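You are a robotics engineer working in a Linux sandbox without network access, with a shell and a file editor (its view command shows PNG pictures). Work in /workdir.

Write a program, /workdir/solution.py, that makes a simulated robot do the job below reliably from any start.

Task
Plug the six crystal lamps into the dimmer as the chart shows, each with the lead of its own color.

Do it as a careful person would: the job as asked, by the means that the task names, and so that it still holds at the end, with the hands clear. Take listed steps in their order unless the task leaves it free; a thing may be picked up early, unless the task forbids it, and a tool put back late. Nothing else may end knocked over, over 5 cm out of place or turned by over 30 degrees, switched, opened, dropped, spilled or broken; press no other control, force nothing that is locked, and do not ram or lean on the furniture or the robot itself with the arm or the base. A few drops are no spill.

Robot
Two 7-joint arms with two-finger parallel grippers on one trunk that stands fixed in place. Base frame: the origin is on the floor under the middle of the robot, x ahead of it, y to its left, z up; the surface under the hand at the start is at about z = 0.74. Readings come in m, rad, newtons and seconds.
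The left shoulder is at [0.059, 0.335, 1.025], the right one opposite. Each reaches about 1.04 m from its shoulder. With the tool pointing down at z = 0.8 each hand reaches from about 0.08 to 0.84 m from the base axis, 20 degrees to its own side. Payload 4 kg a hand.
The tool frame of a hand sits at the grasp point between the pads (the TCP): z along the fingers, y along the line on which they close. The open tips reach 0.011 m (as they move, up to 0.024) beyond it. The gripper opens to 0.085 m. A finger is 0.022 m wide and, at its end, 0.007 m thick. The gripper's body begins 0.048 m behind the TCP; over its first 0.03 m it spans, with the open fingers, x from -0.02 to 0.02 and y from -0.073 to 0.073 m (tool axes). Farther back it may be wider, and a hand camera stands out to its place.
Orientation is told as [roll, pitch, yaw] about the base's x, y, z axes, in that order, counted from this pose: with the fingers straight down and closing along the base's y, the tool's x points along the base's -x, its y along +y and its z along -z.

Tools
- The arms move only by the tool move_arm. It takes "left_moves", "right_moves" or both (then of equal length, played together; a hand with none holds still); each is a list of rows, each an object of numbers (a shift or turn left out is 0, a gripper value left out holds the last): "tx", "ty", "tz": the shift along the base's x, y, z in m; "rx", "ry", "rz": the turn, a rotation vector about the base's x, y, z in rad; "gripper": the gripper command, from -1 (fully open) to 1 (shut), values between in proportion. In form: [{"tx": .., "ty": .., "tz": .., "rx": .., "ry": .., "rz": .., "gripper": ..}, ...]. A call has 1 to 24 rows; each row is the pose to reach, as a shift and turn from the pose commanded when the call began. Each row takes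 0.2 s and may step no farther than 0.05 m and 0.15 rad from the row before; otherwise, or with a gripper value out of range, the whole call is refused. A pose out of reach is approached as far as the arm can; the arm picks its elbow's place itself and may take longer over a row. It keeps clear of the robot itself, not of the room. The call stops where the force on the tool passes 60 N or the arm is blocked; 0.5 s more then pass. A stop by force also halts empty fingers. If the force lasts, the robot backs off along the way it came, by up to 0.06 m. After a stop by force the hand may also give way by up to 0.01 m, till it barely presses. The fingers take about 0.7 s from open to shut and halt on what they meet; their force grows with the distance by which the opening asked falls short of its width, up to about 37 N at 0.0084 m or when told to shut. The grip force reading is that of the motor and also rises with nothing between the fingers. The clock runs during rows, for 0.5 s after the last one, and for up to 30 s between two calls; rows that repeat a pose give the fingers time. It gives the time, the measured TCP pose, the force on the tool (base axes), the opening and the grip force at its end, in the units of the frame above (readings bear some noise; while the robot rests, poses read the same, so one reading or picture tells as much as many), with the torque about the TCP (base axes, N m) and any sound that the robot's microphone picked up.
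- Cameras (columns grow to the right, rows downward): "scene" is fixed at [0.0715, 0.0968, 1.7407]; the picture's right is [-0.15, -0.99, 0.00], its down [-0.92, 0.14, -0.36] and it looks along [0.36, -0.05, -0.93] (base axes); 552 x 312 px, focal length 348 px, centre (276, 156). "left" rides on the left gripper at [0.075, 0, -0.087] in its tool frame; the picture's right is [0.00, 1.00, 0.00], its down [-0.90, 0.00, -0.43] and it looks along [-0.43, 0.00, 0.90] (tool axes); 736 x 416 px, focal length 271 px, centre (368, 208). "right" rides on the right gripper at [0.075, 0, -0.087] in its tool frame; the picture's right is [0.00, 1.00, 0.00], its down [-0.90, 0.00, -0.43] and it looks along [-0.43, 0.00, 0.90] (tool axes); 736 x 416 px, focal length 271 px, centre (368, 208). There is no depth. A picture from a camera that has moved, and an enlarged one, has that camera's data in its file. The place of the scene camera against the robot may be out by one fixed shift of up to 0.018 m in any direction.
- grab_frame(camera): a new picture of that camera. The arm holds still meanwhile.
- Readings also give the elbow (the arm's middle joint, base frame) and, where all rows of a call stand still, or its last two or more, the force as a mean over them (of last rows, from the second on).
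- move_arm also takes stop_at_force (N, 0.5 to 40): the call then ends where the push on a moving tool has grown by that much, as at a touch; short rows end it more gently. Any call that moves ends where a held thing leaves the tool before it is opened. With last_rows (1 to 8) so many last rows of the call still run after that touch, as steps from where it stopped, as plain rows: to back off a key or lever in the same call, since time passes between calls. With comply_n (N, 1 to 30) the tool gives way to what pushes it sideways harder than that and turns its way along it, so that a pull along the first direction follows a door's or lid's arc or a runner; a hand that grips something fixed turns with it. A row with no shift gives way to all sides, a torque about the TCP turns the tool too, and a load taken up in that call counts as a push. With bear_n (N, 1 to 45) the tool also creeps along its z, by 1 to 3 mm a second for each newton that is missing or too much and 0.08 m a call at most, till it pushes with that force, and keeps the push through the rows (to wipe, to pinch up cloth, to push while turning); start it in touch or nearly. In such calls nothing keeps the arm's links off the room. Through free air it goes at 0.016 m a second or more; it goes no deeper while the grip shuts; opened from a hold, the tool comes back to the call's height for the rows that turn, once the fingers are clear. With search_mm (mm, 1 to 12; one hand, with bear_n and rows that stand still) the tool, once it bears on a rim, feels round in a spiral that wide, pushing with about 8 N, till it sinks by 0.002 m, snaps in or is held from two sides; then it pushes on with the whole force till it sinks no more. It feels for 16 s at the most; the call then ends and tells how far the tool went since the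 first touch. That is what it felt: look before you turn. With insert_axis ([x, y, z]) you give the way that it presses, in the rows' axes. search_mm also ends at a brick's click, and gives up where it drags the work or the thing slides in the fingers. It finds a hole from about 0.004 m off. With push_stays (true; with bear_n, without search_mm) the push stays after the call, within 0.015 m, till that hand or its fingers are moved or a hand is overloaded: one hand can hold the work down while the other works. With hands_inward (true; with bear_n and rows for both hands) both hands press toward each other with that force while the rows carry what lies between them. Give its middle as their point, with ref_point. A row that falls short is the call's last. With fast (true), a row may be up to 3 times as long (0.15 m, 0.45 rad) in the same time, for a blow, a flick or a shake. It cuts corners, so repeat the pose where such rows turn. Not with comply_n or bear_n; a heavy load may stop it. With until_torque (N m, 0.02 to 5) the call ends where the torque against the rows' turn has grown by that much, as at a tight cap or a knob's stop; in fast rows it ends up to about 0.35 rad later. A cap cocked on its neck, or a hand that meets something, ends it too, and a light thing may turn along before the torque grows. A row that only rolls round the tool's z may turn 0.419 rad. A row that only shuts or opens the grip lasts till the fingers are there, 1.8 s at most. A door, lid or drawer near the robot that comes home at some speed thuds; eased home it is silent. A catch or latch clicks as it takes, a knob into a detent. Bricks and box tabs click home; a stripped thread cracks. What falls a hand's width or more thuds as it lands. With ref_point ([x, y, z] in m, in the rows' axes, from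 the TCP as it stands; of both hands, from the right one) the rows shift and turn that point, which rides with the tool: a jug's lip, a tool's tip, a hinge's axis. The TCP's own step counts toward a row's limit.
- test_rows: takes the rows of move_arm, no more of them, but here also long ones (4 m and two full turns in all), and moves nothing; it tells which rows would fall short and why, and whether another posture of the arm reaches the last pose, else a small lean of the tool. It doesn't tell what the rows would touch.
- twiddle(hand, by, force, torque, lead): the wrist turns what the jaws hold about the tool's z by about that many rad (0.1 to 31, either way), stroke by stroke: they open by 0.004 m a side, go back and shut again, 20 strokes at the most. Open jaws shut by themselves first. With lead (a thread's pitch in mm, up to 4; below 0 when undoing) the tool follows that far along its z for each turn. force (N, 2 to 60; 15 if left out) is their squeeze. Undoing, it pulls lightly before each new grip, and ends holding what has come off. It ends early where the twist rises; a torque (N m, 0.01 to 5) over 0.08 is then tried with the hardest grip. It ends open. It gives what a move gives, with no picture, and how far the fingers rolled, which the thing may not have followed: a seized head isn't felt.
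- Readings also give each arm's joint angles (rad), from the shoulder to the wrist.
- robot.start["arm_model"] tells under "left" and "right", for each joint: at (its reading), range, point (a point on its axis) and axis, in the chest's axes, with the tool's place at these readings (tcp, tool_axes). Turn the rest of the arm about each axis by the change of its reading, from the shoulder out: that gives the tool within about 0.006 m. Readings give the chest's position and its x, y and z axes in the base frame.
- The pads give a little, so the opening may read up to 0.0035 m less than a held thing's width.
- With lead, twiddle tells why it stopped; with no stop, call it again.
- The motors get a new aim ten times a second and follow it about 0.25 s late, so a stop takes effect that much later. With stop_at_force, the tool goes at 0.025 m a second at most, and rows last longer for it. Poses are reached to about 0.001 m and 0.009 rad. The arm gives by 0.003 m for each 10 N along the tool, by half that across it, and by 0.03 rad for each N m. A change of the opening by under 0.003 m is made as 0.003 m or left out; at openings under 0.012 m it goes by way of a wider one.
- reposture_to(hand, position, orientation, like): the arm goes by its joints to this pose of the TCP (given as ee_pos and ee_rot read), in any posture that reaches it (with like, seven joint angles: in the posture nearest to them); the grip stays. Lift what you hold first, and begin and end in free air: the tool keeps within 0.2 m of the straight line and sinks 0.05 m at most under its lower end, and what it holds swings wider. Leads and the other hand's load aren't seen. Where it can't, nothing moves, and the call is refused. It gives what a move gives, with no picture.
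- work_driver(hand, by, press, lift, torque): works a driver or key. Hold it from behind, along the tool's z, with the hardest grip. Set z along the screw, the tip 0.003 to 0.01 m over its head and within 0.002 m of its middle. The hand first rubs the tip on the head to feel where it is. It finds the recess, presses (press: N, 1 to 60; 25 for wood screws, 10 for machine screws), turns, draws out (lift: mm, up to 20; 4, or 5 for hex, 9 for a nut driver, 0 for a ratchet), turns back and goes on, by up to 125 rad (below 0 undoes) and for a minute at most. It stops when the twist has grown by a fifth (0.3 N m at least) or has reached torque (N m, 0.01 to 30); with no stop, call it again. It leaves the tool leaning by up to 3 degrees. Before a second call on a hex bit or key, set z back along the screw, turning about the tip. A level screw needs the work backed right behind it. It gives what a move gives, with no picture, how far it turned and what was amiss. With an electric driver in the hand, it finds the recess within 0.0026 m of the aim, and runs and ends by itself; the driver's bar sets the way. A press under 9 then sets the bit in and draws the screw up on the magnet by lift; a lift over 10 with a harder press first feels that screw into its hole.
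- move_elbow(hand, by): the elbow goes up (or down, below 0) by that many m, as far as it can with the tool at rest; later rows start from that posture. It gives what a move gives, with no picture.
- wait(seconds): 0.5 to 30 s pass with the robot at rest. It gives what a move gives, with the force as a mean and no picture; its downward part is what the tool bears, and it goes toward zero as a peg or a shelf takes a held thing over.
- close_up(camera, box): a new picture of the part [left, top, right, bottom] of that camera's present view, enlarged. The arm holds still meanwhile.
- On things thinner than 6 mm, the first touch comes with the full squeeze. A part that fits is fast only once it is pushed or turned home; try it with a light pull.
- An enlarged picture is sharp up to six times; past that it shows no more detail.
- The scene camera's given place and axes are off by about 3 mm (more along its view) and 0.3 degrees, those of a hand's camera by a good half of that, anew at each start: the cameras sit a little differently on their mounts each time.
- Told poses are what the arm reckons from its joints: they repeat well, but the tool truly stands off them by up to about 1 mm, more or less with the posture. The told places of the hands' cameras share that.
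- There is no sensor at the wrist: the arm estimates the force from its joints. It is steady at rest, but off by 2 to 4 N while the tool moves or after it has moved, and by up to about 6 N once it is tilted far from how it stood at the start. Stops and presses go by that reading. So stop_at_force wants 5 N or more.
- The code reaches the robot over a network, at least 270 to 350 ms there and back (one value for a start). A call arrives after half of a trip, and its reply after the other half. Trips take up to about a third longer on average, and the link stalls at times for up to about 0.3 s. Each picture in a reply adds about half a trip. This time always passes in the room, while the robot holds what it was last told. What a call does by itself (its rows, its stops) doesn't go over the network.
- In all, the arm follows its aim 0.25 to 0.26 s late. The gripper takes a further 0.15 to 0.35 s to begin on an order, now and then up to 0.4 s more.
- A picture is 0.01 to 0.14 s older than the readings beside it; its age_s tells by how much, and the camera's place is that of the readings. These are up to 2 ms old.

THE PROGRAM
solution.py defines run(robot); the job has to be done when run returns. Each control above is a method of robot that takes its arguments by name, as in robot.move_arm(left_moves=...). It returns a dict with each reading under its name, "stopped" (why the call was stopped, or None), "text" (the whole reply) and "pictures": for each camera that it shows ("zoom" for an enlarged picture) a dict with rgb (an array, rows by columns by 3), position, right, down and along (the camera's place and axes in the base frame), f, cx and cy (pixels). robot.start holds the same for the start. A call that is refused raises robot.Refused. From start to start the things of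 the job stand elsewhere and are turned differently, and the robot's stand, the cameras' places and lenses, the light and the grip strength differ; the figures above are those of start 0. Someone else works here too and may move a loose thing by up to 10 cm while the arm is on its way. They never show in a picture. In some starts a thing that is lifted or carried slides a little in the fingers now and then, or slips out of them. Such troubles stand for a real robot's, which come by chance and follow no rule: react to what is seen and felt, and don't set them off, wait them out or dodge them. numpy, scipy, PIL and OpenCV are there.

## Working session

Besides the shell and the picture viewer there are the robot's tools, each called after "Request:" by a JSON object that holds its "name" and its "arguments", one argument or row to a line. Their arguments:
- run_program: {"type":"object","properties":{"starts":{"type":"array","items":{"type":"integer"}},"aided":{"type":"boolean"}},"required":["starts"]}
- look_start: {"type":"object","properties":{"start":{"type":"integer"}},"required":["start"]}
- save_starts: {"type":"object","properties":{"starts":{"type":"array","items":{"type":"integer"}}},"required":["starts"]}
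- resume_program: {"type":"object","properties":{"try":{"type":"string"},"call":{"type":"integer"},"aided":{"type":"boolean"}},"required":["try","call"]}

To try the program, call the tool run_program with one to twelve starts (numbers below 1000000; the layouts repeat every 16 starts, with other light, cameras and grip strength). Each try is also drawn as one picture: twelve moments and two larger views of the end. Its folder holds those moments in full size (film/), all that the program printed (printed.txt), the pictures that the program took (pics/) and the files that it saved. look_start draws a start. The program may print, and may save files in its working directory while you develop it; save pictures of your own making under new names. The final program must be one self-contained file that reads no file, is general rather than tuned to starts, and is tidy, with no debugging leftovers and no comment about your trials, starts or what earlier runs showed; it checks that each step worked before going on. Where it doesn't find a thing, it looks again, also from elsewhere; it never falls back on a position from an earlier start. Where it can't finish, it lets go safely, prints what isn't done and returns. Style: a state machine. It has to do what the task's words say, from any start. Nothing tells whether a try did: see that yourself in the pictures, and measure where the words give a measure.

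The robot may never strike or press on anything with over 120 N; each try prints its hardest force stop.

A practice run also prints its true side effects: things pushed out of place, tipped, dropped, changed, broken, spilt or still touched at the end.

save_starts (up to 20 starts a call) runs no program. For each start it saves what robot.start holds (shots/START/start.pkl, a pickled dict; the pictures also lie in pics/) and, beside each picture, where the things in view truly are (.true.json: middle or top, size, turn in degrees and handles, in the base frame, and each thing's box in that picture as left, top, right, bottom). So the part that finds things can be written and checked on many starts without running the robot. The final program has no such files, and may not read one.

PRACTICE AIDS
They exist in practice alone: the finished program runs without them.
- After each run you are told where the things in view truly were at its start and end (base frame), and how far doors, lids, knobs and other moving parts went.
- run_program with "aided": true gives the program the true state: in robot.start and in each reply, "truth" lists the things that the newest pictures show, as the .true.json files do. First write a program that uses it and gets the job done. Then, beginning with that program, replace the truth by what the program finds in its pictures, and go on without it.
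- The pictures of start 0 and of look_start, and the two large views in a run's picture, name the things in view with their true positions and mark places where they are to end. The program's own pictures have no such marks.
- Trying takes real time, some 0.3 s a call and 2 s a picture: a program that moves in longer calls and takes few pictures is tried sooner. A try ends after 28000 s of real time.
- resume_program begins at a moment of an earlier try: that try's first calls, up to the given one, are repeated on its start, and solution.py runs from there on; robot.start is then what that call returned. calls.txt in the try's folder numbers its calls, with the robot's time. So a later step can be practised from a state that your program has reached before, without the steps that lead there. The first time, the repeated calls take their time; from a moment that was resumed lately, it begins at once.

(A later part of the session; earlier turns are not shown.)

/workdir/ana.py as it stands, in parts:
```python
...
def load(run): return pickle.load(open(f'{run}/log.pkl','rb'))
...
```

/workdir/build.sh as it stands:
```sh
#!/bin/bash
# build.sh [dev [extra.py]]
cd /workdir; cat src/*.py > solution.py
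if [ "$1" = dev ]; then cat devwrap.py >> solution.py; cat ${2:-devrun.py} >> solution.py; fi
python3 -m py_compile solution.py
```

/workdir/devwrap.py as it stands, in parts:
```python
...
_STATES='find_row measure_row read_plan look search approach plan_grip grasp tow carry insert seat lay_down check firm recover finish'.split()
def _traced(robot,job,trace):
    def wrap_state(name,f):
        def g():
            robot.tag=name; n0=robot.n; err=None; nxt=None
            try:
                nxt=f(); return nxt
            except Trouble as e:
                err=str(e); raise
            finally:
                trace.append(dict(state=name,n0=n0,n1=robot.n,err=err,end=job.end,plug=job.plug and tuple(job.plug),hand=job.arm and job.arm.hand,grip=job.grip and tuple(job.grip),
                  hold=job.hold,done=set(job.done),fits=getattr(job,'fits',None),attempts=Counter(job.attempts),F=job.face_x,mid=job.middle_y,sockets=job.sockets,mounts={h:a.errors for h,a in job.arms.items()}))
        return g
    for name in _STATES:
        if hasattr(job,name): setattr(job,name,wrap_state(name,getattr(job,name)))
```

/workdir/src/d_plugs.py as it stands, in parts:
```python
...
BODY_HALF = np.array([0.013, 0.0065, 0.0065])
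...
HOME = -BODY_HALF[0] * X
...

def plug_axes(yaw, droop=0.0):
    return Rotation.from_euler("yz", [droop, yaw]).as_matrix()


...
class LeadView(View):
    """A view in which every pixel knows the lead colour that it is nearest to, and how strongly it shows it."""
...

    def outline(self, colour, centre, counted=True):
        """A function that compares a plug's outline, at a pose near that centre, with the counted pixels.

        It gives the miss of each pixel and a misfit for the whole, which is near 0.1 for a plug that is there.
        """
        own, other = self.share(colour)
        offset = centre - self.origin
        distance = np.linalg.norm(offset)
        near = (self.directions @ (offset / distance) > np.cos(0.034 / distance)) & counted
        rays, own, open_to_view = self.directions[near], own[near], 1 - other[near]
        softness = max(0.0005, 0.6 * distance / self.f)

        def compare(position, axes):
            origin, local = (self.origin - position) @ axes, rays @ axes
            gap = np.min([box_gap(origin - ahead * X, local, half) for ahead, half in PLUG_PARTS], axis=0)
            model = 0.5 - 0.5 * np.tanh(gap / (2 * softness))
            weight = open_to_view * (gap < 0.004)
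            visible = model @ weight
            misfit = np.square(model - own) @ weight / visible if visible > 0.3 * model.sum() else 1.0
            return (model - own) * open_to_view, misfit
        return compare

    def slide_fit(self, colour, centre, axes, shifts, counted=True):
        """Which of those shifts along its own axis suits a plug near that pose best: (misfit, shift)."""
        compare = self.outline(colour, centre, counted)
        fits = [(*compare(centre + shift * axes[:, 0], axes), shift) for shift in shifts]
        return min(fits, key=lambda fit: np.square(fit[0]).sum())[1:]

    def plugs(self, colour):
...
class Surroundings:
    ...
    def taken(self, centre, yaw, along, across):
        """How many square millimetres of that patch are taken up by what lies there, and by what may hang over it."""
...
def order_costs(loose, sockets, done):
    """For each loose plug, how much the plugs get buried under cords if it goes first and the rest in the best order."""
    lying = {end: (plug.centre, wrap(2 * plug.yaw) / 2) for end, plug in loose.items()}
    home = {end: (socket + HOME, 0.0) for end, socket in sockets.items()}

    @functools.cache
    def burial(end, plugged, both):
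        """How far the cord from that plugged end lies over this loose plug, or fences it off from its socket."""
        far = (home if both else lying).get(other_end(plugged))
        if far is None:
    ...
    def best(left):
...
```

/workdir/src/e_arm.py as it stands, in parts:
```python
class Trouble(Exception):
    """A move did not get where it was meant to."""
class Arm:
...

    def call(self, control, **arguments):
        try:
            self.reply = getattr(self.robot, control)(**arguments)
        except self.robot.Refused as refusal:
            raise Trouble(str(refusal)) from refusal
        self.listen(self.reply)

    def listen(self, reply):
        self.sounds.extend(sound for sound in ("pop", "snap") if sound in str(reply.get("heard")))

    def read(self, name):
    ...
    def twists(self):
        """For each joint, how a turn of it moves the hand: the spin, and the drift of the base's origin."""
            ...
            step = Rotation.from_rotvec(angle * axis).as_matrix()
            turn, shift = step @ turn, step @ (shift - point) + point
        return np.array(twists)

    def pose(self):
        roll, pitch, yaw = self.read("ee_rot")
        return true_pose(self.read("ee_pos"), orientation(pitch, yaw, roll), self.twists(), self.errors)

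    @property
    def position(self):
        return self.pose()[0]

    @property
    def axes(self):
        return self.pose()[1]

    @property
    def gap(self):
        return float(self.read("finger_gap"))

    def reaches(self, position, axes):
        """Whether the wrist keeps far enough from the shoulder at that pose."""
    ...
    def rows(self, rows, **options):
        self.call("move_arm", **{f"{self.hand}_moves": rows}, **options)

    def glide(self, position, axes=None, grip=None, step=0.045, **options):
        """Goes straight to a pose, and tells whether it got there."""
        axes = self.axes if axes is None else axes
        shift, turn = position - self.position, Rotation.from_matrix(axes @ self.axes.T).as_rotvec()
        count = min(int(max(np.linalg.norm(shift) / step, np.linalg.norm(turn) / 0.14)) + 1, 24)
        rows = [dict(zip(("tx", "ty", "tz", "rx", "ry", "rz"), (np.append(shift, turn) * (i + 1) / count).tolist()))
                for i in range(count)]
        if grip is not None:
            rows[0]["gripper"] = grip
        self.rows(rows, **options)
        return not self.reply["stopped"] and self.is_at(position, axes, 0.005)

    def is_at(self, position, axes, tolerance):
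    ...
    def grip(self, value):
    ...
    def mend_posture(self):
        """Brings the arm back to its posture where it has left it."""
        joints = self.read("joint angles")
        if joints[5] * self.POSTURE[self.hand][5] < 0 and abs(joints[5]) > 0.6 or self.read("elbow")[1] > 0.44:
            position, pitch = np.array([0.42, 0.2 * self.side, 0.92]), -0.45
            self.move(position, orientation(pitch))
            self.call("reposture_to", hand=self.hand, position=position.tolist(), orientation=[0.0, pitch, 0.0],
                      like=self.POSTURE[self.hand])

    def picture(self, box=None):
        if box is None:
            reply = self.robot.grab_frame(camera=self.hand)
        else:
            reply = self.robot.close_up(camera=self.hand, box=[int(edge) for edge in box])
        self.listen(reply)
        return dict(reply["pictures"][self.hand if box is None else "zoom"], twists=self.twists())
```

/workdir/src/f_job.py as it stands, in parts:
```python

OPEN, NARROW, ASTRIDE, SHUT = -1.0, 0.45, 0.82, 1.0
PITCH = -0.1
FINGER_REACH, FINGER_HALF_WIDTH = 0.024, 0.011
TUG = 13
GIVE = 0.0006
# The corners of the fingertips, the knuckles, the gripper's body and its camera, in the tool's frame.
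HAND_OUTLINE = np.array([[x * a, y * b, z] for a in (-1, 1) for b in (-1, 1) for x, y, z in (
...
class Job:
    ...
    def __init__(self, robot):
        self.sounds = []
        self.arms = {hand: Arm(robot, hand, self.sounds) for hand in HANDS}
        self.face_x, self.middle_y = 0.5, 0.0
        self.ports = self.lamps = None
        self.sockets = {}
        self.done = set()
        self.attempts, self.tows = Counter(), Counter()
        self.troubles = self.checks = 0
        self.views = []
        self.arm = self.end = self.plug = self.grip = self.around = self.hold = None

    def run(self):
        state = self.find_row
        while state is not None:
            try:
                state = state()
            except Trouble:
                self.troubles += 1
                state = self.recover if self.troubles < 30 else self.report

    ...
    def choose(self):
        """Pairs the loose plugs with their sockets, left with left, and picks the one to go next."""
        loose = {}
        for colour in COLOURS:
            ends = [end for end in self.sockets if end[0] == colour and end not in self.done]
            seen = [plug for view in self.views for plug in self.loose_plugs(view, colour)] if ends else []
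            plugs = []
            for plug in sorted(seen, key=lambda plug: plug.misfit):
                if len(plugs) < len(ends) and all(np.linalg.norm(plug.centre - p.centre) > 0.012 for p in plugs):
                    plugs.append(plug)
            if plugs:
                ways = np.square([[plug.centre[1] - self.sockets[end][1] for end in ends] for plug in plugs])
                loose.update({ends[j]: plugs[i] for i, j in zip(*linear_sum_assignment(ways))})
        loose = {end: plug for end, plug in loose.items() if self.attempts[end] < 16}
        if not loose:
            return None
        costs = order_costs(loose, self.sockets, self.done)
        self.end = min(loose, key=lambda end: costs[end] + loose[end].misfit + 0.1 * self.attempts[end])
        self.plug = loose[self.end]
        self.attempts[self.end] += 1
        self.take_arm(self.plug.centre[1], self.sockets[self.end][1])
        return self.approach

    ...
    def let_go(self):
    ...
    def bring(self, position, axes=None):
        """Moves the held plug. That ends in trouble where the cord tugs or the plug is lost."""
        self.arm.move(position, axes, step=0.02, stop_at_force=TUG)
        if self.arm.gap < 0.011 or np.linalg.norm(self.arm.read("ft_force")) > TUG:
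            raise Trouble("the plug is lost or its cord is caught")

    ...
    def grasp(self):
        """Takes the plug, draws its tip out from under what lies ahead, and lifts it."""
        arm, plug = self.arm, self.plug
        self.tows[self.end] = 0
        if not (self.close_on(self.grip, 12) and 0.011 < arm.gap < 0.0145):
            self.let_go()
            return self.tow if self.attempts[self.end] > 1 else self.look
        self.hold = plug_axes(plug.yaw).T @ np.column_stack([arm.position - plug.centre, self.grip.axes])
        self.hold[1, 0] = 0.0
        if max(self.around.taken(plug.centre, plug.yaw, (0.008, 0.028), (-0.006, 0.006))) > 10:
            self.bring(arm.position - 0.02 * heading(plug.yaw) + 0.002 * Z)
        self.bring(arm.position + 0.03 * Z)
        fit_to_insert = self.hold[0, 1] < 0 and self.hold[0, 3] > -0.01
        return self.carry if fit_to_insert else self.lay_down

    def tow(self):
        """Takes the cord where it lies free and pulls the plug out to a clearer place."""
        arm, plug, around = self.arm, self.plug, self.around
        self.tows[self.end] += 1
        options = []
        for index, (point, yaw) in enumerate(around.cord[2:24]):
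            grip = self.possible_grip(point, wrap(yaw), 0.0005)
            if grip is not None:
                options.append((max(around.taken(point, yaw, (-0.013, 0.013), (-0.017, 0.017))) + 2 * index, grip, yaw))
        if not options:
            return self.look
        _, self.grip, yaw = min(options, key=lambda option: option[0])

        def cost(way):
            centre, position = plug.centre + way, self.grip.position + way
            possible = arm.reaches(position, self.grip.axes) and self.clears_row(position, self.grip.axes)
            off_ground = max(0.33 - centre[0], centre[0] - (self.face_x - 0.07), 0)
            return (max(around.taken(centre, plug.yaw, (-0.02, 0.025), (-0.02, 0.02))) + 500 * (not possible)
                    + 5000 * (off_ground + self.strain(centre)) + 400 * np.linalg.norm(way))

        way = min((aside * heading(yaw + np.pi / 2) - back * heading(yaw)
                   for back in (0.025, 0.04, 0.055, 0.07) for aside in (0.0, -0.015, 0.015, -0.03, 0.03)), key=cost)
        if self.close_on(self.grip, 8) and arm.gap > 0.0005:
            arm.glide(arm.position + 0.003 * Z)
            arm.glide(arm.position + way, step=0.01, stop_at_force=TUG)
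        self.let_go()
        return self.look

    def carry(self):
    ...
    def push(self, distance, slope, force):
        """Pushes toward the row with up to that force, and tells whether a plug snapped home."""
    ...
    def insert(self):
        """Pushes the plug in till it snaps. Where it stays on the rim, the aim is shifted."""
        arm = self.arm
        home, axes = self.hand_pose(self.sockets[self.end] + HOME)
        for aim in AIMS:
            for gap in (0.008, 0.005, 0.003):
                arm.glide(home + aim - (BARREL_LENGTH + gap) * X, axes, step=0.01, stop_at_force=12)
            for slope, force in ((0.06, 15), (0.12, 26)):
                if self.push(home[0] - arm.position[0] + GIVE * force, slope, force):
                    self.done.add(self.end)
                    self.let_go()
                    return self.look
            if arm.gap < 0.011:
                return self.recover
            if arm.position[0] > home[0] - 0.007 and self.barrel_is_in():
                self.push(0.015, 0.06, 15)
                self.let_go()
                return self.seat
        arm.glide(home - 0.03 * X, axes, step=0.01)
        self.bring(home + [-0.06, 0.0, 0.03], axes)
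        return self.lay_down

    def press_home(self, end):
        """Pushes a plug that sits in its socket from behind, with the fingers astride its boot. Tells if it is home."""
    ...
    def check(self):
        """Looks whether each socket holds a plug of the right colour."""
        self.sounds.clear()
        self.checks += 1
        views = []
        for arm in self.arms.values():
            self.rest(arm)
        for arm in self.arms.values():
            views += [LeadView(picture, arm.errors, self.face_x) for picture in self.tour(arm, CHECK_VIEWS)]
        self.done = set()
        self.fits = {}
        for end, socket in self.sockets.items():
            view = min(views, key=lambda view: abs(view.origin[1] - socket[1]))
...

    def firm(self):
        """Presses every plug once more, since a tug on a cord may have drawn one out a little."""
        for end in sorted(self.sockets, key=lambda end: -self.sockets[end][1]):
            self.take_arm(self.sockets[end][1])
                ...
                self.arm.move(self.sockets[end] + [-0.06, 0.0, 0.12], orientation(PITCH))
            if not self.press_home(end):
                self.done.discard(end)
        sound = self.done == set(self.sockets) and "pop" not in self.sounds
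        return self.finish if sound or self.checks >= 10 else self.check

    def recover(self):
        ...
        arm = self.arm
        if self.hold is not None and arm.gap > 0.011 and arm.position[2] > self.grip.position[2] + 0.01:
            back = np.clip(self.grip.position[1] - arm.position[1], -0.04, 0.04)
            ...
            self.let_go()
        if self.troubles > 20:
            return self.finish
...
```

```bash
cd /workdir && cp -r src src_019 && python3 - <<'E'
import re
def sub(path,old,new,count=1):
    s=open(path).read(); assert s.count(old)>=1,(path,old); 
    if count==1: assert s.count(old)==1,(path,old,s.count(old))
    open(path,'w').write(s.replace(old,new))
A='src/e_arm.py'; J='src/f_job.py'; D='src/d_plugs.py'
sub(A,'''    def call(self, control, **arguments):
        try:
            self.reply = getattr(self.robot, control)(**arguments)
        except self.robot.Refused as refusal:
            raise Trouble(str(refusal)) from refusal
        self.listen(self.reply)

    def listen(self, reply):
        self.sounds.extend(sound for sound in ("pop", "snap") if sound in str(reply.get("heard")))
''','''    def call(self, control, **arguments):
        """Works a control, and notes where a plug is heard to snap in or to pop out."""
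        try:
            reply = getattr(self.robot, control)(**arguments)
        except self.robot.Refused as refusal:
            raise Trouble(str(refusal)) from refusal
        self.sounds.extend(sound for sound in ("pop", "snap") if sound in str(reply.get("heard")))
        return reply
''')
sub(A,'''        self.call("move_arm", **{f"{self.hand}_moves": rows}, **options)''','''        self.reply = self.call("move_arm", **{f"{self.hand}_moves": rows}, **options)''')
sub(A,'''            self.call("reposture_to", hand=self.hand, position=position.tolist(), orientation=[0.0, pitch, 0.0],
                      like=self.POSTURE[self.hand])''','''            self.reply = self.call("reposture_to", hand=self.hand, position=position.tolist(),
                                   orientation=[0.0, pitch, 0.0], like=self.POSTURE[self.hand])''')
sub(A,'''        if box is None:
            reply = self.robot.grab_frame(camera=self.hand)
        else:
            reply = self.robot.close_up(camera=self.hand, box=[int(edge) for edge in box])
        self.listen(reply)
        return dict(reply["pictures"][self.hand if box is None else "zoom"], twists=self.twists())''','''        """What the hand's camera sees, or that part of it enlarged."""
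        if box is None:
            picture = self.call("grab_frame", camera=self.hand)["pictures"][self.hand]
        else:
            picture = self.call("close_up", camera=self.hand, box=[int(edge) for edge in box])["pictures"]["zoom"]
        return dict(picture, twists=self.twists())''')
sub(A,'''    def pose(self):
''','''    @property
    def holds_plug(self):
        return self.gap > 2 * BODY_HALF[1] - 0.002

    def pose(self):
''')
# perception tidy
sub(D,'''def plug_axes(yaw, droop=0.0):
    return Rotation.from_euler("yz", [droop, yaw]).as_matrix()''','''def plug_axes(yaw):
    return Rotation.from_euler("z", yaw).as_matrix()''')
sub(D,'''    def outline(self, colour, centre, counted=True):
        """A function that compares a plug's outline, at a pose near that centre, with the counted pixels.
''','''    def outline(self, colour, centre):
        """A function that compares a plug's outline, at a pose near that centre, with the picture.
''')
sub(D,'''        near = (self.directions @ (offset / distance) > np.cos(0.034 / distance)) & counted
''','''        near = self.directions @ (offset / distance) > np.cos(0.034 / distance)
''')
sub(D,'''    def slide_fit(self, colour, centre, axes, shifts, counted=True):
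        """Which of those shifts along its own axis suits a plug near that pose best: (misfit, shift)."""
        compare = self.outline(colour, centre, counted)
        fits = [(*compare(centre + shift * axes[:, 0], axes), shift) for shift in shifts]
        return min(fits, key=lambda fit: np.square(fit[0]).sum())[1:]
''','''    def plugged_misfit(self, colour, socket):
        """How badly a plug of that colour suits the picture in that socket, however deep it sits."""
        compare = self.outline(colour, socket + HOME)
        fits = [compare(socket + HOME + depth * X, plug_axes(0.0)) for depth in np.arange(-0.008, 0.003, 0.001)]
        return min(fits, key=lambda fit: np.square(fit[0]).sum())[1]
''')
sub(D,'''    """For each loose plug, how much the plugs get buried under cords if it goes first and the rest in the best order."""''','''    """For each loose plug, how much the plugs get buried under cords if it goes first and the rest at their best."""''')
# job
sub(J,'''OPEN, NARROW, ASTRIDE, SHUT = -1.0, 0.45, 0.82, 1.0
PITCH = -0.1
FINGER_REACH, FINGER_HALF_WIDTH = 0.024, 0.011
TUG = 13
GIVE = 0.0006
''','''# Gripper commands. NARROW fits round a plug; ASTRIDE fits round its boot, but not round its body.
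OPEN, NARROW, ASTRIDE, SHUT = -1.0, 0.45, 0.82, 1.0
PITCH = -0.1
FINGER_REACH, FINGER_HALF_WIDTH = 0.024, 0.011
TUG = 13  # The pull at which a cord counts as caught, in N.
GIVE = 0.0006  # How far the arm yields to a push toward the row, in m for each N.
MOST_ATTEMPTS, MOST_CHECKS, MOST_TROUBLES = 16, 10, 20
''')
sub(J,'''        self.sockets = {}
        self.done = set()
        self.attempts, self.tows = Counter(), Counter()
        self.troubles = self.checks = 0
        self.views = []
        self.arm = self.end = self.plug = self.grip = self.around = self.hold = None
''','''        # A lead's end is named (colour, "lamp") or (colour, "port").
        self.sockets = {}
        self.done, self.pressed = set(), set()
        self.attempts, self.tows = Counter(), Counter()
        self.troubles = self.checks = 0
        self.views, self.missed_tows = [], []
        self.arm = self.end = self.plug = self.grip = self.around = None
        # While a plug is held: the tool's position and axes in that plug's frame, as four columns.
        self.hold = None
''')
sub(J,'''self.recover if self.troubles < 30 else self.report''','''self.recover if self.troubles < 2 * MOST_TROUBLES else self.report''')
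sub(J,'''self.attempts[end] < 16}''','''self.attempts[end] < MOST_ATTEMPTS}''')
sub(J,'''        self.attempts[self.end] += 1
''','''        self.attempts[self.end] += 1
        self.pressed.clear()
''')
sub(J,'''        if self.arm.gap < 0.011 or np.linalg.norm''','''        if not self.arm.holds_plug or np.linalg.norm''')
sub(J,'''and 0.011 < arm.gap < 0.0145):''','''and arm.holds_plug and arm.gap < 0.0145):''')
sub(J,'''            if grip is not None:
                options.append((max(around.taken(point, yaw, (-0.013, 0.013), (-0.017, 0.017))) + 2 * index, grip, yaw))
''','''            if grip is not None:
                misses = sum(np.linalg.norm(point - missed) < 0.012 for missed in self.missed_tows)
                crowding = max(around.taken(point, yaw, (-0.013, 0.013), (-0.017, 0.017)))
                options.append((crowding + 200 * misses + 2 * index, grip, yaw))
''')
sub(J,'''            arm.glide(arm.position + way, step=0.01, stop_at_force=TUG)
        self.let_go()''','''            arm.glide(arm.position + way, step=0.01, stop_at_force=TUG)
        else:
            self.missed_tows.append(self.grip.point)
        self.let_go()''')
sub(J,'''            for slope, force in ((0.06, 15), (0.12, 26)):
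                if self.push(home[0] - arm.position[0] + GIVE * force, slope, force):
                    self.done.add(self.end)
                    self.let_go()
                    return self.look
            if arm.gap < 0.011:
                return self.recover
''','''            for slope, force in ((0.06, 15), (0.12, 26)):
                if arm.holds_plug and self.push(home[0] - arm.position[0] + GIVE * force, slope, force):
                    self.done.add(self.end)
                    self.let_go()
                    return self.look
            if not arm.holds_plug:
                return self.recover
''')
sub(J,'''        self.done = set()
        self.fits = {}
        for end, socket in self.sockets.items():
            view = min(views, key=lambda view: abs(view.origin[1] - socket[1]))
            misfit, shift = view.slide_fit(end[0], socket + HOME, np.eye(3), np.arange(-0.008, 0.003, 0.001))
            self.fits[end] = (round(float(misfit), 2), round(shift * 1000, 1))
            if misfit < 0.55:
                self.done.add(end)
        if self.done == set(self.sockets):
            return self.firm
        return self.look if self.checks < 10 else self.finish
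''','''        self.done = set()
        for end, socket in self.sockets.items():
            view = min(views, key=lambda view: abs(view.origin[1] - socket[1]))
            if view.plugged_misfit(end[0], socket) < 0.55:
                self.done.add(end)
        if self.done == set(self.sockets):
            return self.firm
        return self.look if self.checks < MOST_CHECKS else self.finish
''')
sub(J,'''        for end in sorted(self.sockets, key=lambda end: -self.sockets[end][1]):''','''        for end in sorted(self.done - self.pressed, key=lambda end: -self.sockets[end][1]):''')
sub(J,'''            if not self.press_home(end):
                self.done.discard(end)
        sound = self.done == set(self.sockets) and "pop" not in self.sounds
        return self.finish if sound or self.checks >= 10 else self.check
''','''            if self.press_home(end):
                self.pressed.add(end)
            else:
                self.done.discard(end)
        all_home = self.done == set(self.sockets) and "pop" not in self.sounds
        return self.finish if all_home or self.checks >= MOST_CHECKS else self.check
''')
sub(J,'''self.hold is not None and arm.gap > 0.011 and''','''self.hold is not None and arm.holds_plug and''')
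sub(J,'''self.troubles > 20:''','''self.troubles > MOST_TROUBLES:''')
E
./build.sh && awk 'length>120{print FILENAME": "FNR}' solution.py; python3 -m pyflakes solution.py 2>&1 | head; python3 - <<'E'
import json,glob,numpy as np
z=[]
for f in glob.glob('/workdir/shots/*/pics/*scene*.true.json'):
    d=json.load(open(f)); d=d if isinstance(d,list) else d.get('things',d)
    z.append(round(min(t.get('centre',t.get('middle'))[2] for t in d if 'plug' in t['name']),4))
print(len(z),sorted(set(z)))
E
```

```text
python3.13: No module named pyflakes
36 [0.746]
```

```bash
cd /workdir && python3 - <<'E'
def sub(path,old,new):
    s=open(path).read(); assert s.count(old)==1,(path,old); open(path,'w').write(s.replace(old,new))
sub('src/f_job.py','''        self.sounds.clear()
        self.checks += 1
''','''        if "pop" in self.sounds:
            self.pressed.clear()
        self.sounds.clear()
        self.checks += 1
''')
sub('devwrap.py','''def _traced(robot,job,trace):
''','''def _traced(robot,job,trace):
    _pm=LeadView.plugged_misfit; job.fits={}
    def pm(view,colour,socket):
        m=_pm(view,colour,socket); e=[e for e,s in job.sockets.items() if s is socket][0]; job.fits={**job.fits,e:(round(float(m),2),0)}; return m
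    LeadView.plugged_misfit=pm
''')
E
./build.sh dev
```

```text
(no output)
```

Request:
{"name": "run_program", "arguments": {
  "starts": [100,101,102,103,104,105,106,107,108,109,110,111],
  "aided": true
}}

```text
start 100: the program ran to its end; ended at 877 s after 477 calls; force stops 0; side effects: none; picture: runs/020_start100/film.png
truly, at the start (base frame, m): yellow lead middle [0.285, 0.327, 0.743]; yellow plug middle [0.403, 0.335, 0.746], turned -103.0 degrees; yellow plug middle [0.388, 0.268, 0.746], turned -103.0 degrees; purple lead middle [0.374, 0.209, 0.743]; purple plug middle [0.48, 0.26, 0.746], turned -81.0 degrees; purple plug middle [0.491, 0.193, 0.746], turned -81.0 degrees; pink lead middle [0.39, -0.002, 0.743]; pink plug middle [0.468, 0.086, 0.746], turned -58.0 degrees; pink plug middle [0.504, 0.029, 0.746], turned -58.0 degrees; green lead middle [0.365, -0.13, 0.743]; green plug middle [0.481, -0.113, 0.746], turned -65.0 degrees; green plug middle [0.453, -0.052, 0.746], turned -65.0 degrees; white lead middle [0.361, -0.187, 0.744]; white plug middle [0.476, -0.22, 0.746], turned -87.0 degrees; white plug middle [0.473, -0.151, 0.747], turned -89.0 degrees; blue lead middle [0.333, -0.329, 0.743]
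truly, at the end (base frame, m): yellow lead middle [0.449, 0.114, 0.756]; yellow plug middle [0.534, 0.255, 0.77], turned -90.0 degrees; yellow plug middle [0.534, -0.026, 0.77], turned -90.0 degrees; purple lead middle [0.449, 0.214, 0.753]; purple plug middle [0.533, 0.073, 0.769], turned -90.0 degrees; pink lead middle [0.435, -0.064, 0.751]; pink plug middle [0.534, 0.039, 0.77], turned -90.0 degrees; pink plug middle [0.534, -0.175, 0.77], turned -91.0 degrees; green lead middle [0.433, 0.047, 0.752]; green plug middle [0.533, -0.059, 0.769], turned -90.0 degrees; green plug middle [0.534, 0.155, 0.77], turned -89.0 degrees; white lead middle [0.453, -0.226, 0.756]; white plug middle [0.534, -0.375, 0.77], turned -90.0 degrees; white plug middle [0.534, -0.093, 0.77], turned -90.0 degrees; blue lead middle [0.46, -0.157, 0.761]; blue plug middle [0.534, -0.275, 0.77], turned -90.0 degrees

start 101: the program ran to its end; ended at 1451 s after 797 calls; force stops 0; side effects: none; picture: runs/020_start101/film.png
truly, at the start (base frame, m): yellow lead middle [0.393, 0.306, 0.743]; yellow plug middle [0.505, 0.343, 0.746], turned -89.0 degrees; yellow plug middle [0.507, 0.275, 0.746], turned -89.0 degrees; purple lead middle [0.318, 0.11, 0.744]; purple plug middle [0.404, 0.192, 0.746], turned -63.0 degrees; purple plug middle [0.434, 0.132, 0.746], turned -65.0 degrees; pink lead middle [0.321, 0.056, 0.744]; pink plug middle [0.439, 0.056, 0.746], turned -105.0 degrees; pink plug middle [0.419, -0.009, 0.746], turned -106.0 degrees; green lead middle [0.386, 0.001, 0.743]; green plug middle [0.494, -0.047, 0.746], turned -97.0 degrees; green plug middle [0.502, 0.02, 0.746], turned -97.0 degrees; white lead middle [0.36, -0.21, 0.743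]; white plug middle [0.476, -0.192, 0.746], turned -65.0 degrees; white plug middle [0.447, -0.131, 0.746], turned -65.0 degrees; blue lead middle [0.339, -0.37, 0.743]
truly, at the end (base frame, m): yellow lead middle [0.449, 0.113, 0.755]; yellow plug middle [0.534, 0.255, 0.77], turned -90.0 degrees; yellow plug middle [0.534, -0.026, 0.77], turned -91.0 degrees; purple lead middle [0.451, 0.212, 0.753]; purple plug middle [0.534, 0.355, 0.77], turned -90.0 degrees; purple plug middle [0.534, 0.073, 0.77], turned -90.0 degrees; pink lead middle [0.439, -0.073, 0.756]; pink plug middle [0.534, 0.04, 0.77], turned -90.0 degrees; pink plug middle [0.534, -0.175, 0.769], turned -90.0 degrees; green lead middle [0.434, 0.044, 0.752]; green plug middle [0.534, -0.059, 0.77], turned -90.0 degrees; green plug middle [0.534, 0.155, 0.77], turned -90.0 degrees; white lead middle [0.454, -0.225, 0.751]; white plug middle [0.534, -0.374, 0.77], turned -91.0 degrees; white plug middle [0.533, -0.093, 0.769], turned -89.0 degrees; blue lead middle [0.448, -0.136, 0.755]

start 102: the program ran to its end; ended at 792 s after 436 calls; force stops 0; side effects: none; picture: runs/020_start102/film.png
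truly, at the start (base frame, m): yellow lead middle [0.356, 0.232, 0.743]; yellow plug middle [0.431, 0.322, 0.746], turned -56.0 degrees; yellow plug middle [0.469, 0.266, 0.746], turned -58.0 degrees; purple lead middle [0.348, 0.16, 0.745]; purple plug middle [0.456, 0.209, 0.746], turned -82.0 degrees; purple plug middle [0.463, 0.142, 0.747], turned -80.0 degrees; pink lead middle [0.388, 0.081, 0.744]; pink plug middle [0.504, 0.062, 0.746], turned -117.0 degrees; pink plug middle [0.474, 0.001, 0.746], turned -117.0 degrees; green lead middle [0.382, -0.124, 0.743]; green plug middle [0.489, -0.173, 0.746], turned -98.0 degrees; green plug middle [0.499, -0.106, 0.746], turned -98.0 degrees; white lead middle [0.265, -0.119, 0.742]; white plug middle [0.357, -0.192, 0.746], turned -111.0 degrees; white plug middle [0.382, -0.129, 0.747], turned -111.0 degrees; blue lead middle [0.333, -0.443, 0.743]
truly, at the end (base frame, m): yellow lead middle [0.41, 0.2, 0.749]; yellow plug middle [0.534, 0.205, 0.77], turned -90.0 degrees; yellow plug middle [0.472, 0.265, 0.746], turned -34.0 degrees; purple lead middle [0.395, 0.092, 0.75]; purple plug middle [0.457, 0.208, 0.746], turned -70.0 degrees; purple plug middle [0.533, 0.022, 0.771], turned -90.0 degrees; pink lead middle [0.386, 0.076, 0.744]; pink plug middle [0.504, 0.062, 0.746], turned -117.0 degrees; pink plug middle [0.474, 0.001, 0.746], turned -117.0 degrees; green lead middle [0.433, -0.011, 0.753]; green plug middle [0.533, -0.109, 0.77], turned -92.0 degrees; green plug middle [0.533, 0.104, 0.77], turned -87.0 degrees; white lead middle [0.397, -0.325, 0.748]; white plug middle [0.534, -0.425, 0.77], turned -90.0 degrees; white plug middle [0.394, -0.143, 0.746], turned -12.0 degrees; blue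 lead middle [0.449, -0.184, 0.755]
Not done: the pink lead isn't in its lamp.
Not done: the pink lead isn't in its port.
Not done: the purple lead isn't in its lamp.
Not done: the white lead isn't in its port.
Not done: the yellow lead isn't in its port.

start 103: the program ran to its end; ended at 867 s after 454 calls; force stops 0; side effects: none; picture: runs/020_start103/film.png
truly, at the start (base frame, m): yellow lead middle [0.296, 0.265, 0.743]; yellow plug middle [0.395, 0.33, 0.746], turned -74.0 degrees; yellow plug middle [0.414, 0.265, 0.746], turned -74.0 degrees; purple lead middle [0.278, 0.142, 0.743]; purple plug middle [0.387, 0.185, 0.746], turned -84.0 degrees; purple plug middle [0.393, 0.119, 0.746], turned -89.0 degrees; pink lead middle [0.343, 0.118, 0.743]; pink plug middle [0.46, 0.123, 0.746], turned -104.0 degrees; pink plug middle [0.443, 0.057, 0.746], turned -103.0 degrees; green lead middle [0.349, -0.028, 0.743]; green plug middle [0.458, -0.073, 0.746], turned -96.0 degrees; green plug middle [0.465, -0.005, 0.746], turned -96.0 degrees; white lead middle [0.294, -0.212, 0.743]; white plug middle [0.411, -0.226, 0.746], turned -80.0 degrees; white plug middle [0.399, -0.159, 0.746], turned -80.0 degrees; blue lead middle [0.373, -0.314, 0.743]
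truly, at the end (base frame, m): yellow lead middle [0.449, 0.113, 0.756]; yellow plug middle [0.534, 0.255, 0.77], turned -90.0 degrees; yellow plug middle [0.534, -0.026, 0.77], turned -90.0 degrees; purple lead middle [0.45, 0.213, 0.753]; purple plug middle [0.534, 0.355, 0.77], turned -90.0 degrees; purple plug middle [0.534, 0.073, 0.77], turned -90.0 degrees; pink lead middle [0.441, -0.045, 0.753]; pink plug middle [0.534, 0.04, 0.77], turned -90.0 degrees; pink plug middle [0.533, -0.175, 0.768], turned -90.0 degrees; green lead middle [0.442, 0.025, 0.754]; green plug middle [0.534, -0.059, 0.77], turned -90.0 degrees; green plug middle [0.534, 0.155, 0.77], turned -89.0 degrees; white lead middle [0.45, -0.233, 0.752]; white plug middle [0.534, -0.375, 0.77], turned -90.0 degrees; white plug middle [0.534, -0.092, 0.77], turned -90.0 degrees; blue lead middle [0.449, -0.134, 0.755]

start 104: the program ran to its end; ended at 806 s after 424 calls; force stops 0; side effects: none; picture: runs/020_start104/film.png
truly, at the start (base frame, m): yellow lead middle [0.348, 0.347, 0.743]; yellow plug middle [0.46, 0.383, 0.746], turned -89.0 degrees; yellow plug middle [0.461, 0.315, 0.746], turned -89.0 degrees; purple lead middle [0.304, 0.081, 0.743]; purple plug middle [0.409, 0.136, 0.746], turned -79.0 degrees; purple plug middle [0.422, 0.069, 0.746], turned -79.0 degrees; pink lead middle [0.384, 0.103, 0.748]; pink plug middle [0.498, 0.111, 0.746], turned -102.0 degrees; pink plug middle [0.484, 0.045, 0.746], turned -102.0 degrees; green lead middle [0.343, -0.05, 0.743]; green plug middle [0.45, -0.1, 0.746], turned -99.0 degrees; green plug middle [0.46, -0.033, 0.746], turned -98.0 degrees; white lead middle [0.309, -0.142, 0.743]; white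 plug middle [0.396, -0.221, 0.746], turned -116.0 degrees; white plug middle [0.426, -0.16, 0.746], turned -116.0 degrees; blue lead middle [0.329, -0.321, 0.743]
truly, at the end (base frame, m): yellow lead middle [0.449, 0.114, 0.755]; yellow plug middle [0.534, 0.255, 0.77], turned -90.0 degrees; yellow plug middle [0.534, -0.026, 0.77], turned -90.0 degrees; purple lead middle [0.45, 0.214, 0.753]; purple plug middle [0.533, 0.355, 0.77], turned -90.0 degrees; purple plug middle [0.534, 0.073, 0.77], turned -90.0 degrees; pink lead middle [0.44, -0.046, 0.755]; pink plug middle [0.534, 0.04, 0.769], turned -90.0 degrees; pink plug middle [0.534, -0.175, 0.77], turned -90.0 degrees; green lead middle [0.442, 0.025, 0.755]; green plug middle [0.534, -0.059, 0.77], turned -90.0 degrees; green plug middle [0.534, 0.155, 0.77], turned -90.0 degrees; white lead middle [0.449, -0.234, 0.753]; white plug middle [0.534, -0.375, 0.77], turned -90.0 degrees; white plug middle [0.534, -0.093, 0.77], turned -89.0 degrees; blue lead middle [0.449, -0.134, 0.757]

start 105: the program ran to its end; ended at 869 s after 454 calls; force stops 0; side effects: none; picture: runs/020_start105/film.png
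truly, at the start (base frame, m): yellow lead middle [0.376, 0.336, 0.743]; yellow plug middle [0.483, 0.385, 0.746], turned -82.0 degrees; yellow plug middle [0.492, 0.318, 0.746], turned -82.0 degrees; purple lead middle [0.348, 0.176, 0.744]; purple plug middle [0.436, 0.251, 0.746], turned -61.0 degrees; purple plug middle [0.467, 0.191, 0.746], turned -69.0 degrees; pink lead middle [0.368, 0.116, 0.744]; pink plug middle [0.485, 0.124, 0.746], turned -104.0 degrees; pink plug middle [0.471, 0.057, 0.746], turned -100.0 degrees; green lead middle [0.355, -0.004, 0.743]; green plug middle [0.443, -0.082, 0.746], turned -115.0 degrees; green plug middle [0.472, -0.02, 0.746], turned -115.0 degrees; white lead middle [0.317, -0.193, 0.743]; white plug middle [0.426, -0.237, 0.746], turned -96.0 degrees; white plug middle [0.433, -0.17, 0.746], turned -96.0 degrees; blue lead middle [0.344, -0.283, 0.743]
truly, at the end (base frame, m): yellow lead middle [0.454, 0.122, 0.754]; yellow plug middle [0.533, 0.255, 0.77], turned -90.0 degrees; yellow plug middle [0.534, -0.026, 0.77], turned -90.0 degrees; purple lead middle [0.464, 0.193, 0.759]; purple plug middle [0.533, 0.355, 0.77], turned -89.0 degrees; purple plug middle [0.534, 0.073, 0.77], turned -90.0 degrees; pink lead middle [0.45, -0.036, 0.756]; pink plug middle [0.534, 0.04, 0.77], turned -91.0 degrees; pink plug middle [0.534, -0.175, 0.77], turned -90.0 degrees; green lead middle [0.443, 0.029, 0.754]; green plug middle [0.534, -0.059, 0.769], turned -90.0 degrees; green plug middle [0.533, 0.155, 0.769], turned -90.0 degrees; white lead middle [0.45, -0.234, 0.753]; white plug middle [0.534, -0.375, 0.77], turned -90.0 degrees; white plug middle [0.534, -0.093, 0.77], turned -89.0 degrees; blue lead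 middle [0.449, -0.135, 0.756]

start 106: the program ran to its end; ended at 908 s after 484 calls; force stops 0; side effects: none; picture: runs/020_start106/film.png
truly, at the start (base frame, m): yellow lead middle [0.273, 0.336, 0.743]; yellow plug middle [0.389, 0.359, 0.746], turned -95.0 degrees; yellow plug middle [0.382, 0.291, 0.746], turned -95.0 degrees; purple lead middle [0.328, 0.255, 0.743]; purple plug middle [0.45, 0.253, 0.746], turned -115.0 degrees; purple plug middle [0.421, 0.192, 0.746], turned -115.0 degrees; pink lead middle [0.273, 0.077, 0.743]; pink plug middle [0.392, 0.081, 0.746], turned -94.0 degrees; pink plug middle [0.375, 0.033, 0.746], turned -98.0 degrees; green lead middle [0.335, -0.034, 0.743]; green plug middle [0.418, -0.118, 0.746], turned -119.0 degrees; green plug middle [0.452, -0.058, 0.746], turned -118.0 degrees; white lead middle [0.327, -0.252, 0.743]; white plug middle [0.446, -0.25, 0.746], turned -77.0 degrees; white plug middle [0.424, -0.188, 0.746], turned -68.0 degrees; blue lead middle [0.308, -0.391, 0.743]
truly, at the end (base frame, m): yellow lead middle [0.399, 0.115, 0.755]; yellow plug middle [0.483, 0.255, 0.769], turned -90.0 degrees; yellow plug middle [0.484, -0.026, 0.77], turned -90.0 degrees; purple lead middle [0.4, 0.212, 0.754]; purple plug middle [0.484, 0.355, 0.77], turned -90.0 degrees; purple plug middle [0.483, 0.073, 0.77], turned -90.0 degrees; pink lead middle [0.396, -0.047, 0.755]; pink plug middle [0.484, 0.04, 0.77], turned -90.0 degrees; pink plug middle [0.484, -0.175, 0.77], turned -90.0 degrees; green lead middle [0.394, 0.023, 0.753]; green plug middle [0.484, -0.059, 0.769], turned -90.0 degrees; green plug middle [0.483, 0.155, 0.769], turned -90.0 degrees; white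 lead middle [0.399, -0.233, 0.753]; white plug middle [0.484, -0.375, 0.769], turned -90.0 degrees; white plug middle [0.483, -0.092, 0.769], turned -90.0 degrees; blue lead middle [0.4, -0.137, 0.753]

start 107: the program ran to its end; ended at 819 s after 445 calls; force stops 0; side effects: none; picture: runs/020_start107/film.png
truly, at the start (base frame, m): yellow lead middle [0.262, 0.215, 0.742]; yellow plug middle [0.378, 0.24, 0.746], turned -94.0 degrees; yellow plug middle [0.371, 0.174, 0.746], turned -97.0 degrees; purple lead middle [0.345, 0.186, 0.743]; purple plug middle [0.458, 0.221, 0.746], turned -89.0 degrees; purple plug middle [0.458, 0.153, 0.746], turned -89.0 degrees; pink lead middle [0.346, 0.083, 0.743]; pink plug middle [0.464, 0.076, 0.746], turned -110.0 degrees; pink plug middle [0.441, 0.012, 0.746], turned -110.0 degrees; green lead middle [0.333, -0.07, 0.743]; green plug middle [0.439, -0.123, 0.746], turned -100.0 degrees; green plug middle [0.45, -0.056, 0.746], turned -100.0 degrees; white lead middle [0.269, -0.097, 0.743]; white plug middle [0.375, -0.148, 0.746], turned -99.0 degrees; white plug middle [0.386, -0.081, 0.746], turned -99.0 degrees; blue lead middle [0.383, -0.387, 0.743]
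truly, at the end (base frame, m): yellow lead middle [0.448, 0.114, 0.757]; yellow plug middle [0.534, 0.255, 0.77], turned -90.0 degrees; yellow plug middle [0.534, -0.026, 0.77], turned -90.0 degrees; purple lead middle [0.449, 0.213, 0.753]; purple plug middle [0.533, 0.073, 0.77], turned -90.0 degrees; pink lead middle [0.434, -0.062, 0.753]; pink plug middle [0.533, 0.039, 0.769], turned -90.0 degrees; pink plug middle [0.534, -0.175, 0.77], turned -91.0 degrees; green lead middle [0.434, 0.046, 0.751]; green plug middle [0.534, -0.059, 0.769], turned -90.0 degrees; green plug middle [0.534, 0.155, 0.77], turned -90.0 degrees; white lead middle [0.45, -0.233, 0.754]; white plug middle [0.534, -0.375, 0.77], turned -90.0 degrees; white plug middle [0.534, -0.093, 0.77], turned -90.0 degrees; blue lead middle [0.449, -0.134, 0.753]; blue plug middle [0.534, -0.275, 0.77], turned -91.0 degrees

start 108: the program ran to its end; ended at 893 s after 467 calls; force stops 0; side effects: none; picture: runs/020_start108/film.png
truly, at the start (base frame, m): yellow lead middle [0.303, 0.16, 0.744]; yellow plug middle [0.378, 0.25, 0.747], turned -57.0 degrees; yellow plug middle [0.416, 0.193, 0.747], turned -56.0 degrees; purple lead middle [0.387, 0.194, 0.743]; purple plug middle [0.497, 0.237, 0.746], turned -86.0 degrees; purple plug middle [0.502, 0.169, 0.746], turned -86.0 degrees; pink lead middle [0.324, 0.038, 0.743]; pink plug middle [0.438, 0.069, 0.746], turned -92.0 degrees; pink plug middle [0.435, 0.001, 0.746], turned -92.0 degrees; green lead middle [0.384, -0.079, 0.743]; green plug middle [0.487, -0.136, 0.746], turned -103.0 degrees; green plug middle [0.502, -0.07, 0.746], turned -103.0 degrees; white lead middle [0.36, -0.264, 0.743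]; white plug middle [0.478, -0.264, 0.746], turned -73.0 degrees; white plug middle [0.459, -0.199, 0.746], turned -73.0 degrees; blue lead middle [0.337, -0.37, 0.743]
truly, at the end (base frame, m): yellow lead middle [0.449, 0.113, 0.754]; yellow plug middle [0.534, 0.255, 0.77], turned -90.0 degrees; yellow plug middle [0.534, -0.026, 0.77], turned -91.0 degrees; purple lead middle [0.45, 0.208, 0.751]; purple plug middle [0.533, 0.355, 0.769], turned -90.0 degrees; purple plug middle [0.534, 0.073, 0.77], turned -90.0 degrees; pink lead middle [0.435, -0.07, 0.75]; pink plug middle [0.534, 0.04, 0.77], turned -90.0 degrees; pink plug middle [0.534, -0.175, 0.769], turned -90.0 degrees; green lead middle [0.434, 0.046, 0.753]; green plug middle [0.534, -0.059, 0.77], turned -90.0 degrees; green plug middle [0.534, 0.155, 0.77], turned -90.0 degrees; white lead middle [0.451, -0.233, 0.753]; white plug middle [0.534, -0.375, 0.77], turned -90.0 degrees; white plug middle [0.534, -0.093, 0.77], turned -90.0 degrees; blue lead middle [0.448, -0.133, 0.757]

start 109: the program ran to its end; ended at 841 s after 442 calls; force stops 0; side effects: none; picture: runs/020_start109/film.png
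truly, at the start (base frame, m): yellow lead middle [0.249, 0.3, 0.74]; yellow plug middle [0.365, 0.319, 0.746], turned -97.0 degrees; yellow plug middle [0.356, 0.251, 0.746], turned -97.0 degrees; purple lead middle [0.249, 0.089, 0.74]; purple plug middle [0.36, 0.129, 0.746], turned -87.0 degrees; purple plug middle [0.364, 0.061, 0.747], turned -87.0 degrees; pink lead middle [0.364, 0.066, 0.743]; pink plug middle [0.45, 0.117, 0.746], turned -57.0 degrees; pink plug middle [0.487, 0.06, 0.746], turned -57.0 degrees; green lead middle [0.341, -0.093, 0.743]; green plug middle [0.451, -0.134, 0.746], turned -94.0 degrees; green plug middle [0.456, -0.066, 0.746], turned -93.0 degrees; white lead middle [0.311, -0.192, 0.743]; white plug middle [0.422, -0.232, 0.746], turned -93.0 degrees; white plug middle [0.426, -0.165, 0.746], turned -93.0 degrees; blue lead middle [0.321, -0.376, 0.743]
truly, at the end (base frame, m): yellow lead middle [0.45, 0.114, 0.752]; yellow plug middle [0.534, 0.255, 0.77], turned -90.0 degrees; yellow plug middle [0.534, -0.026, 0.77], turned -90.0 degrees; purple lead middle [0.45, 0.213, 0.753]; purple plug middle [0.534, 0.073, 0.77], turned -90.0 degrees; pink lead middle [0.446, -0.051, 0.754]; pink plug middle [0.533, 0.039, 0.769], turned -90.0 degrees; pink plug middle [0.533, -0.175, 0.769], turned -90.0 degrees; green lead middle [0.456, 0.012, 0.756]; green plug middle [0.534, -0.06, 0.77], turned -90.0 degrees; green plug middle [0.534, 0.155, 0.77], turned -90.0 degrees; white lead middle [0.465, -0.21, 0.761]; white plug middle [0.534, -0.375, 0.77], turned -90.0 degrees; white plug middle [0.534, -0.092, 0.77], turned -90.0 degrees; blue lead middle [0.453, -0.141, 0.756]; blue plug middle [0.534, -0.275, 0.769],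 turned -90.0 degrees

start 110: the program ran to its end; ended at 943 s after 501 calls; force stops 0; side effects: none; picture: runs/020_start110/film.png
truly, at the start (base frame, m): yellow lead middle [0.304, 0.195, 0.743]; yellow plug middle [0.412, 0.249, 0.746], turned -82.0 degrees; yellow plug middle [0.418, 0.182, 0.746], turned -85.0 degrees; purple lead middle [0.336, 0.19, 0.745]; purple plug middle [0.449, 0.219, 0.746], turned -92.0 degrees; purple plug middle [0.448, 0.15, 0.746], turned -93.0 degrees; pink lead middle [0.345, 0.077, 0.743]; pink plug middle [0.461, 0.097, 0.746], turned -97.0 degrees; pink plug middle [0.453, 0.03, 0.746], turned -97.0 degrees; green lead middle [0.328, -0.057, 0.743]; green plug middle [0.441, -0.091, 0.746], turned -90.0 degrees; green plug middle [0.441, -0.023, 0.746], turned -90.0 degrees; white lead middle [0.282, -0.137, 0.742]; white plug middle [0.372, -0.214, 0.746], turned -114.0 degrees; white plug middle [0.399, -0.151, 0.746], turned -114.0 degrees; blue lead middle [0.384, -0.432, 0.743]
truly, at the end (base frame, m): yellow lead middle [0.449, 0.114, 0.755]; yellow plug middle [0.533, 0.255, 0.77], turned -90.0 degrees; yellow plug middle [0.534, -0.026, 0.77], turned -90.0 degrees; purple lead middle [0.449, 0.214, 0.753]; purple plug middle [0.533, 0.355, 0.77], turned -90.0 degrees; purple plug middle [0.533, 0.073, 0.769], turned -90.0 degrees; pink lead middle [0.44, -0.045, 0.752]; pink plug middle [0.534, 0.04, 0.769], turned -90.0 degrees; pink plug middle [0.533, -0.175, 0.769], turned -90.0 degrees; green lead middle [0.434, 0.046, 0.753]; green plug middle [0.534, -0.059, 0.77], turned -90.0 degrees; green plug middle [0.534, 0.155, 0.77], turned -90.0 degrees; white lead middle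 [0.45, -0.234, 0.753]; white plug middle [0.534, -0.375, 0.77], turned -90.0 degrees; white plug middle [0.534, -0.092, 0.77], turned -90.0 degrees; blue lead middle [0.449, -0.135, 0.755]

start 111: the program ran to its end; ended at 796 s after 414 calls; force stops 0; side effects: none; picture: runs/020_start111/film.png
truly, at the start (base frame, m): yellow lead middle [0.257, 0.243, 0.741]; yellow plug middle [0.344, 0.323, 0.746], turned -64.0 degrees; yellow plug middle [0.374, 0.261, 0.746], turned -65.0 degrees; purple lead middle [0.362, 0.205, 0.745]; purple plug middle [0.48, 0.225, 0.746], turned -87.0 degrees; purple plug middle [0.469, 0.163, 0.746], turned -99.0 degrees; pink lead middle [0.368, 0.094, 0.743]; pink plug middle [0.486, 0.098, 0.746], turned -103.0 degrees; pink plug middle [0.468, 0.033, 0.746], turned -106.0 degrees; green lead middle [0.346, -0.062, 0.743]; green plug middle [0.445, -0.126, 0.746], turned -106.0 degrees; green plug middle [0.464, -0.061, 0.746], turned -106.0 degrees; white lead middle [0.342, -0.218, 0.743]; white plug middle [0.457, -0.245, 0.746], turned -87.0 degrees; white plug middle [0.453, -0.177, 0.746], turned -87.0 degrees; blue lead middle [0.379, -0.353, 0.743]
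truly, at the end (base frame, m): yellow lead middle [0.449, 0.115, 0.755]; yellow plug middle [0.534, 0.255, 0.77], turned -90.0 degrees; yellow plug middle [0.534, -0.026, 0.769], turned -90.0 degrees; purple lead middle [0.45, 0.213, 0.753]; purple plug middle [0.534, 0.073, 0.77], turned -90.0 degrees; pink lead middle [0.437, -0.057, 0.752]; pink plug middle [0.534, 0.04, 0.77], turned -90.0 degrees; pink plug middle [0.534, -0.175, 0.77], turned -90.0 degrees; green lead middle [0.433, 0.047, 0.751]; green plug middle [0.533, -0.059, 0.769], turned -90.0 degrees; green plug middle [0.533, 0.155, 0.77], turned -90.0 degrees; white lead middle [0.45, -0.232, 0.752]; white plug middle [0.534, -0.375, 0.77], turned -90.0 degrees; white plug middle [0.534, -0.092, 0.77], turned -89.0 degrees; blue lead middle [0.475, -0.136, 0.764]; blue plug middle [0.534, -0.275, 0.77], turned -90.0 degrees
```

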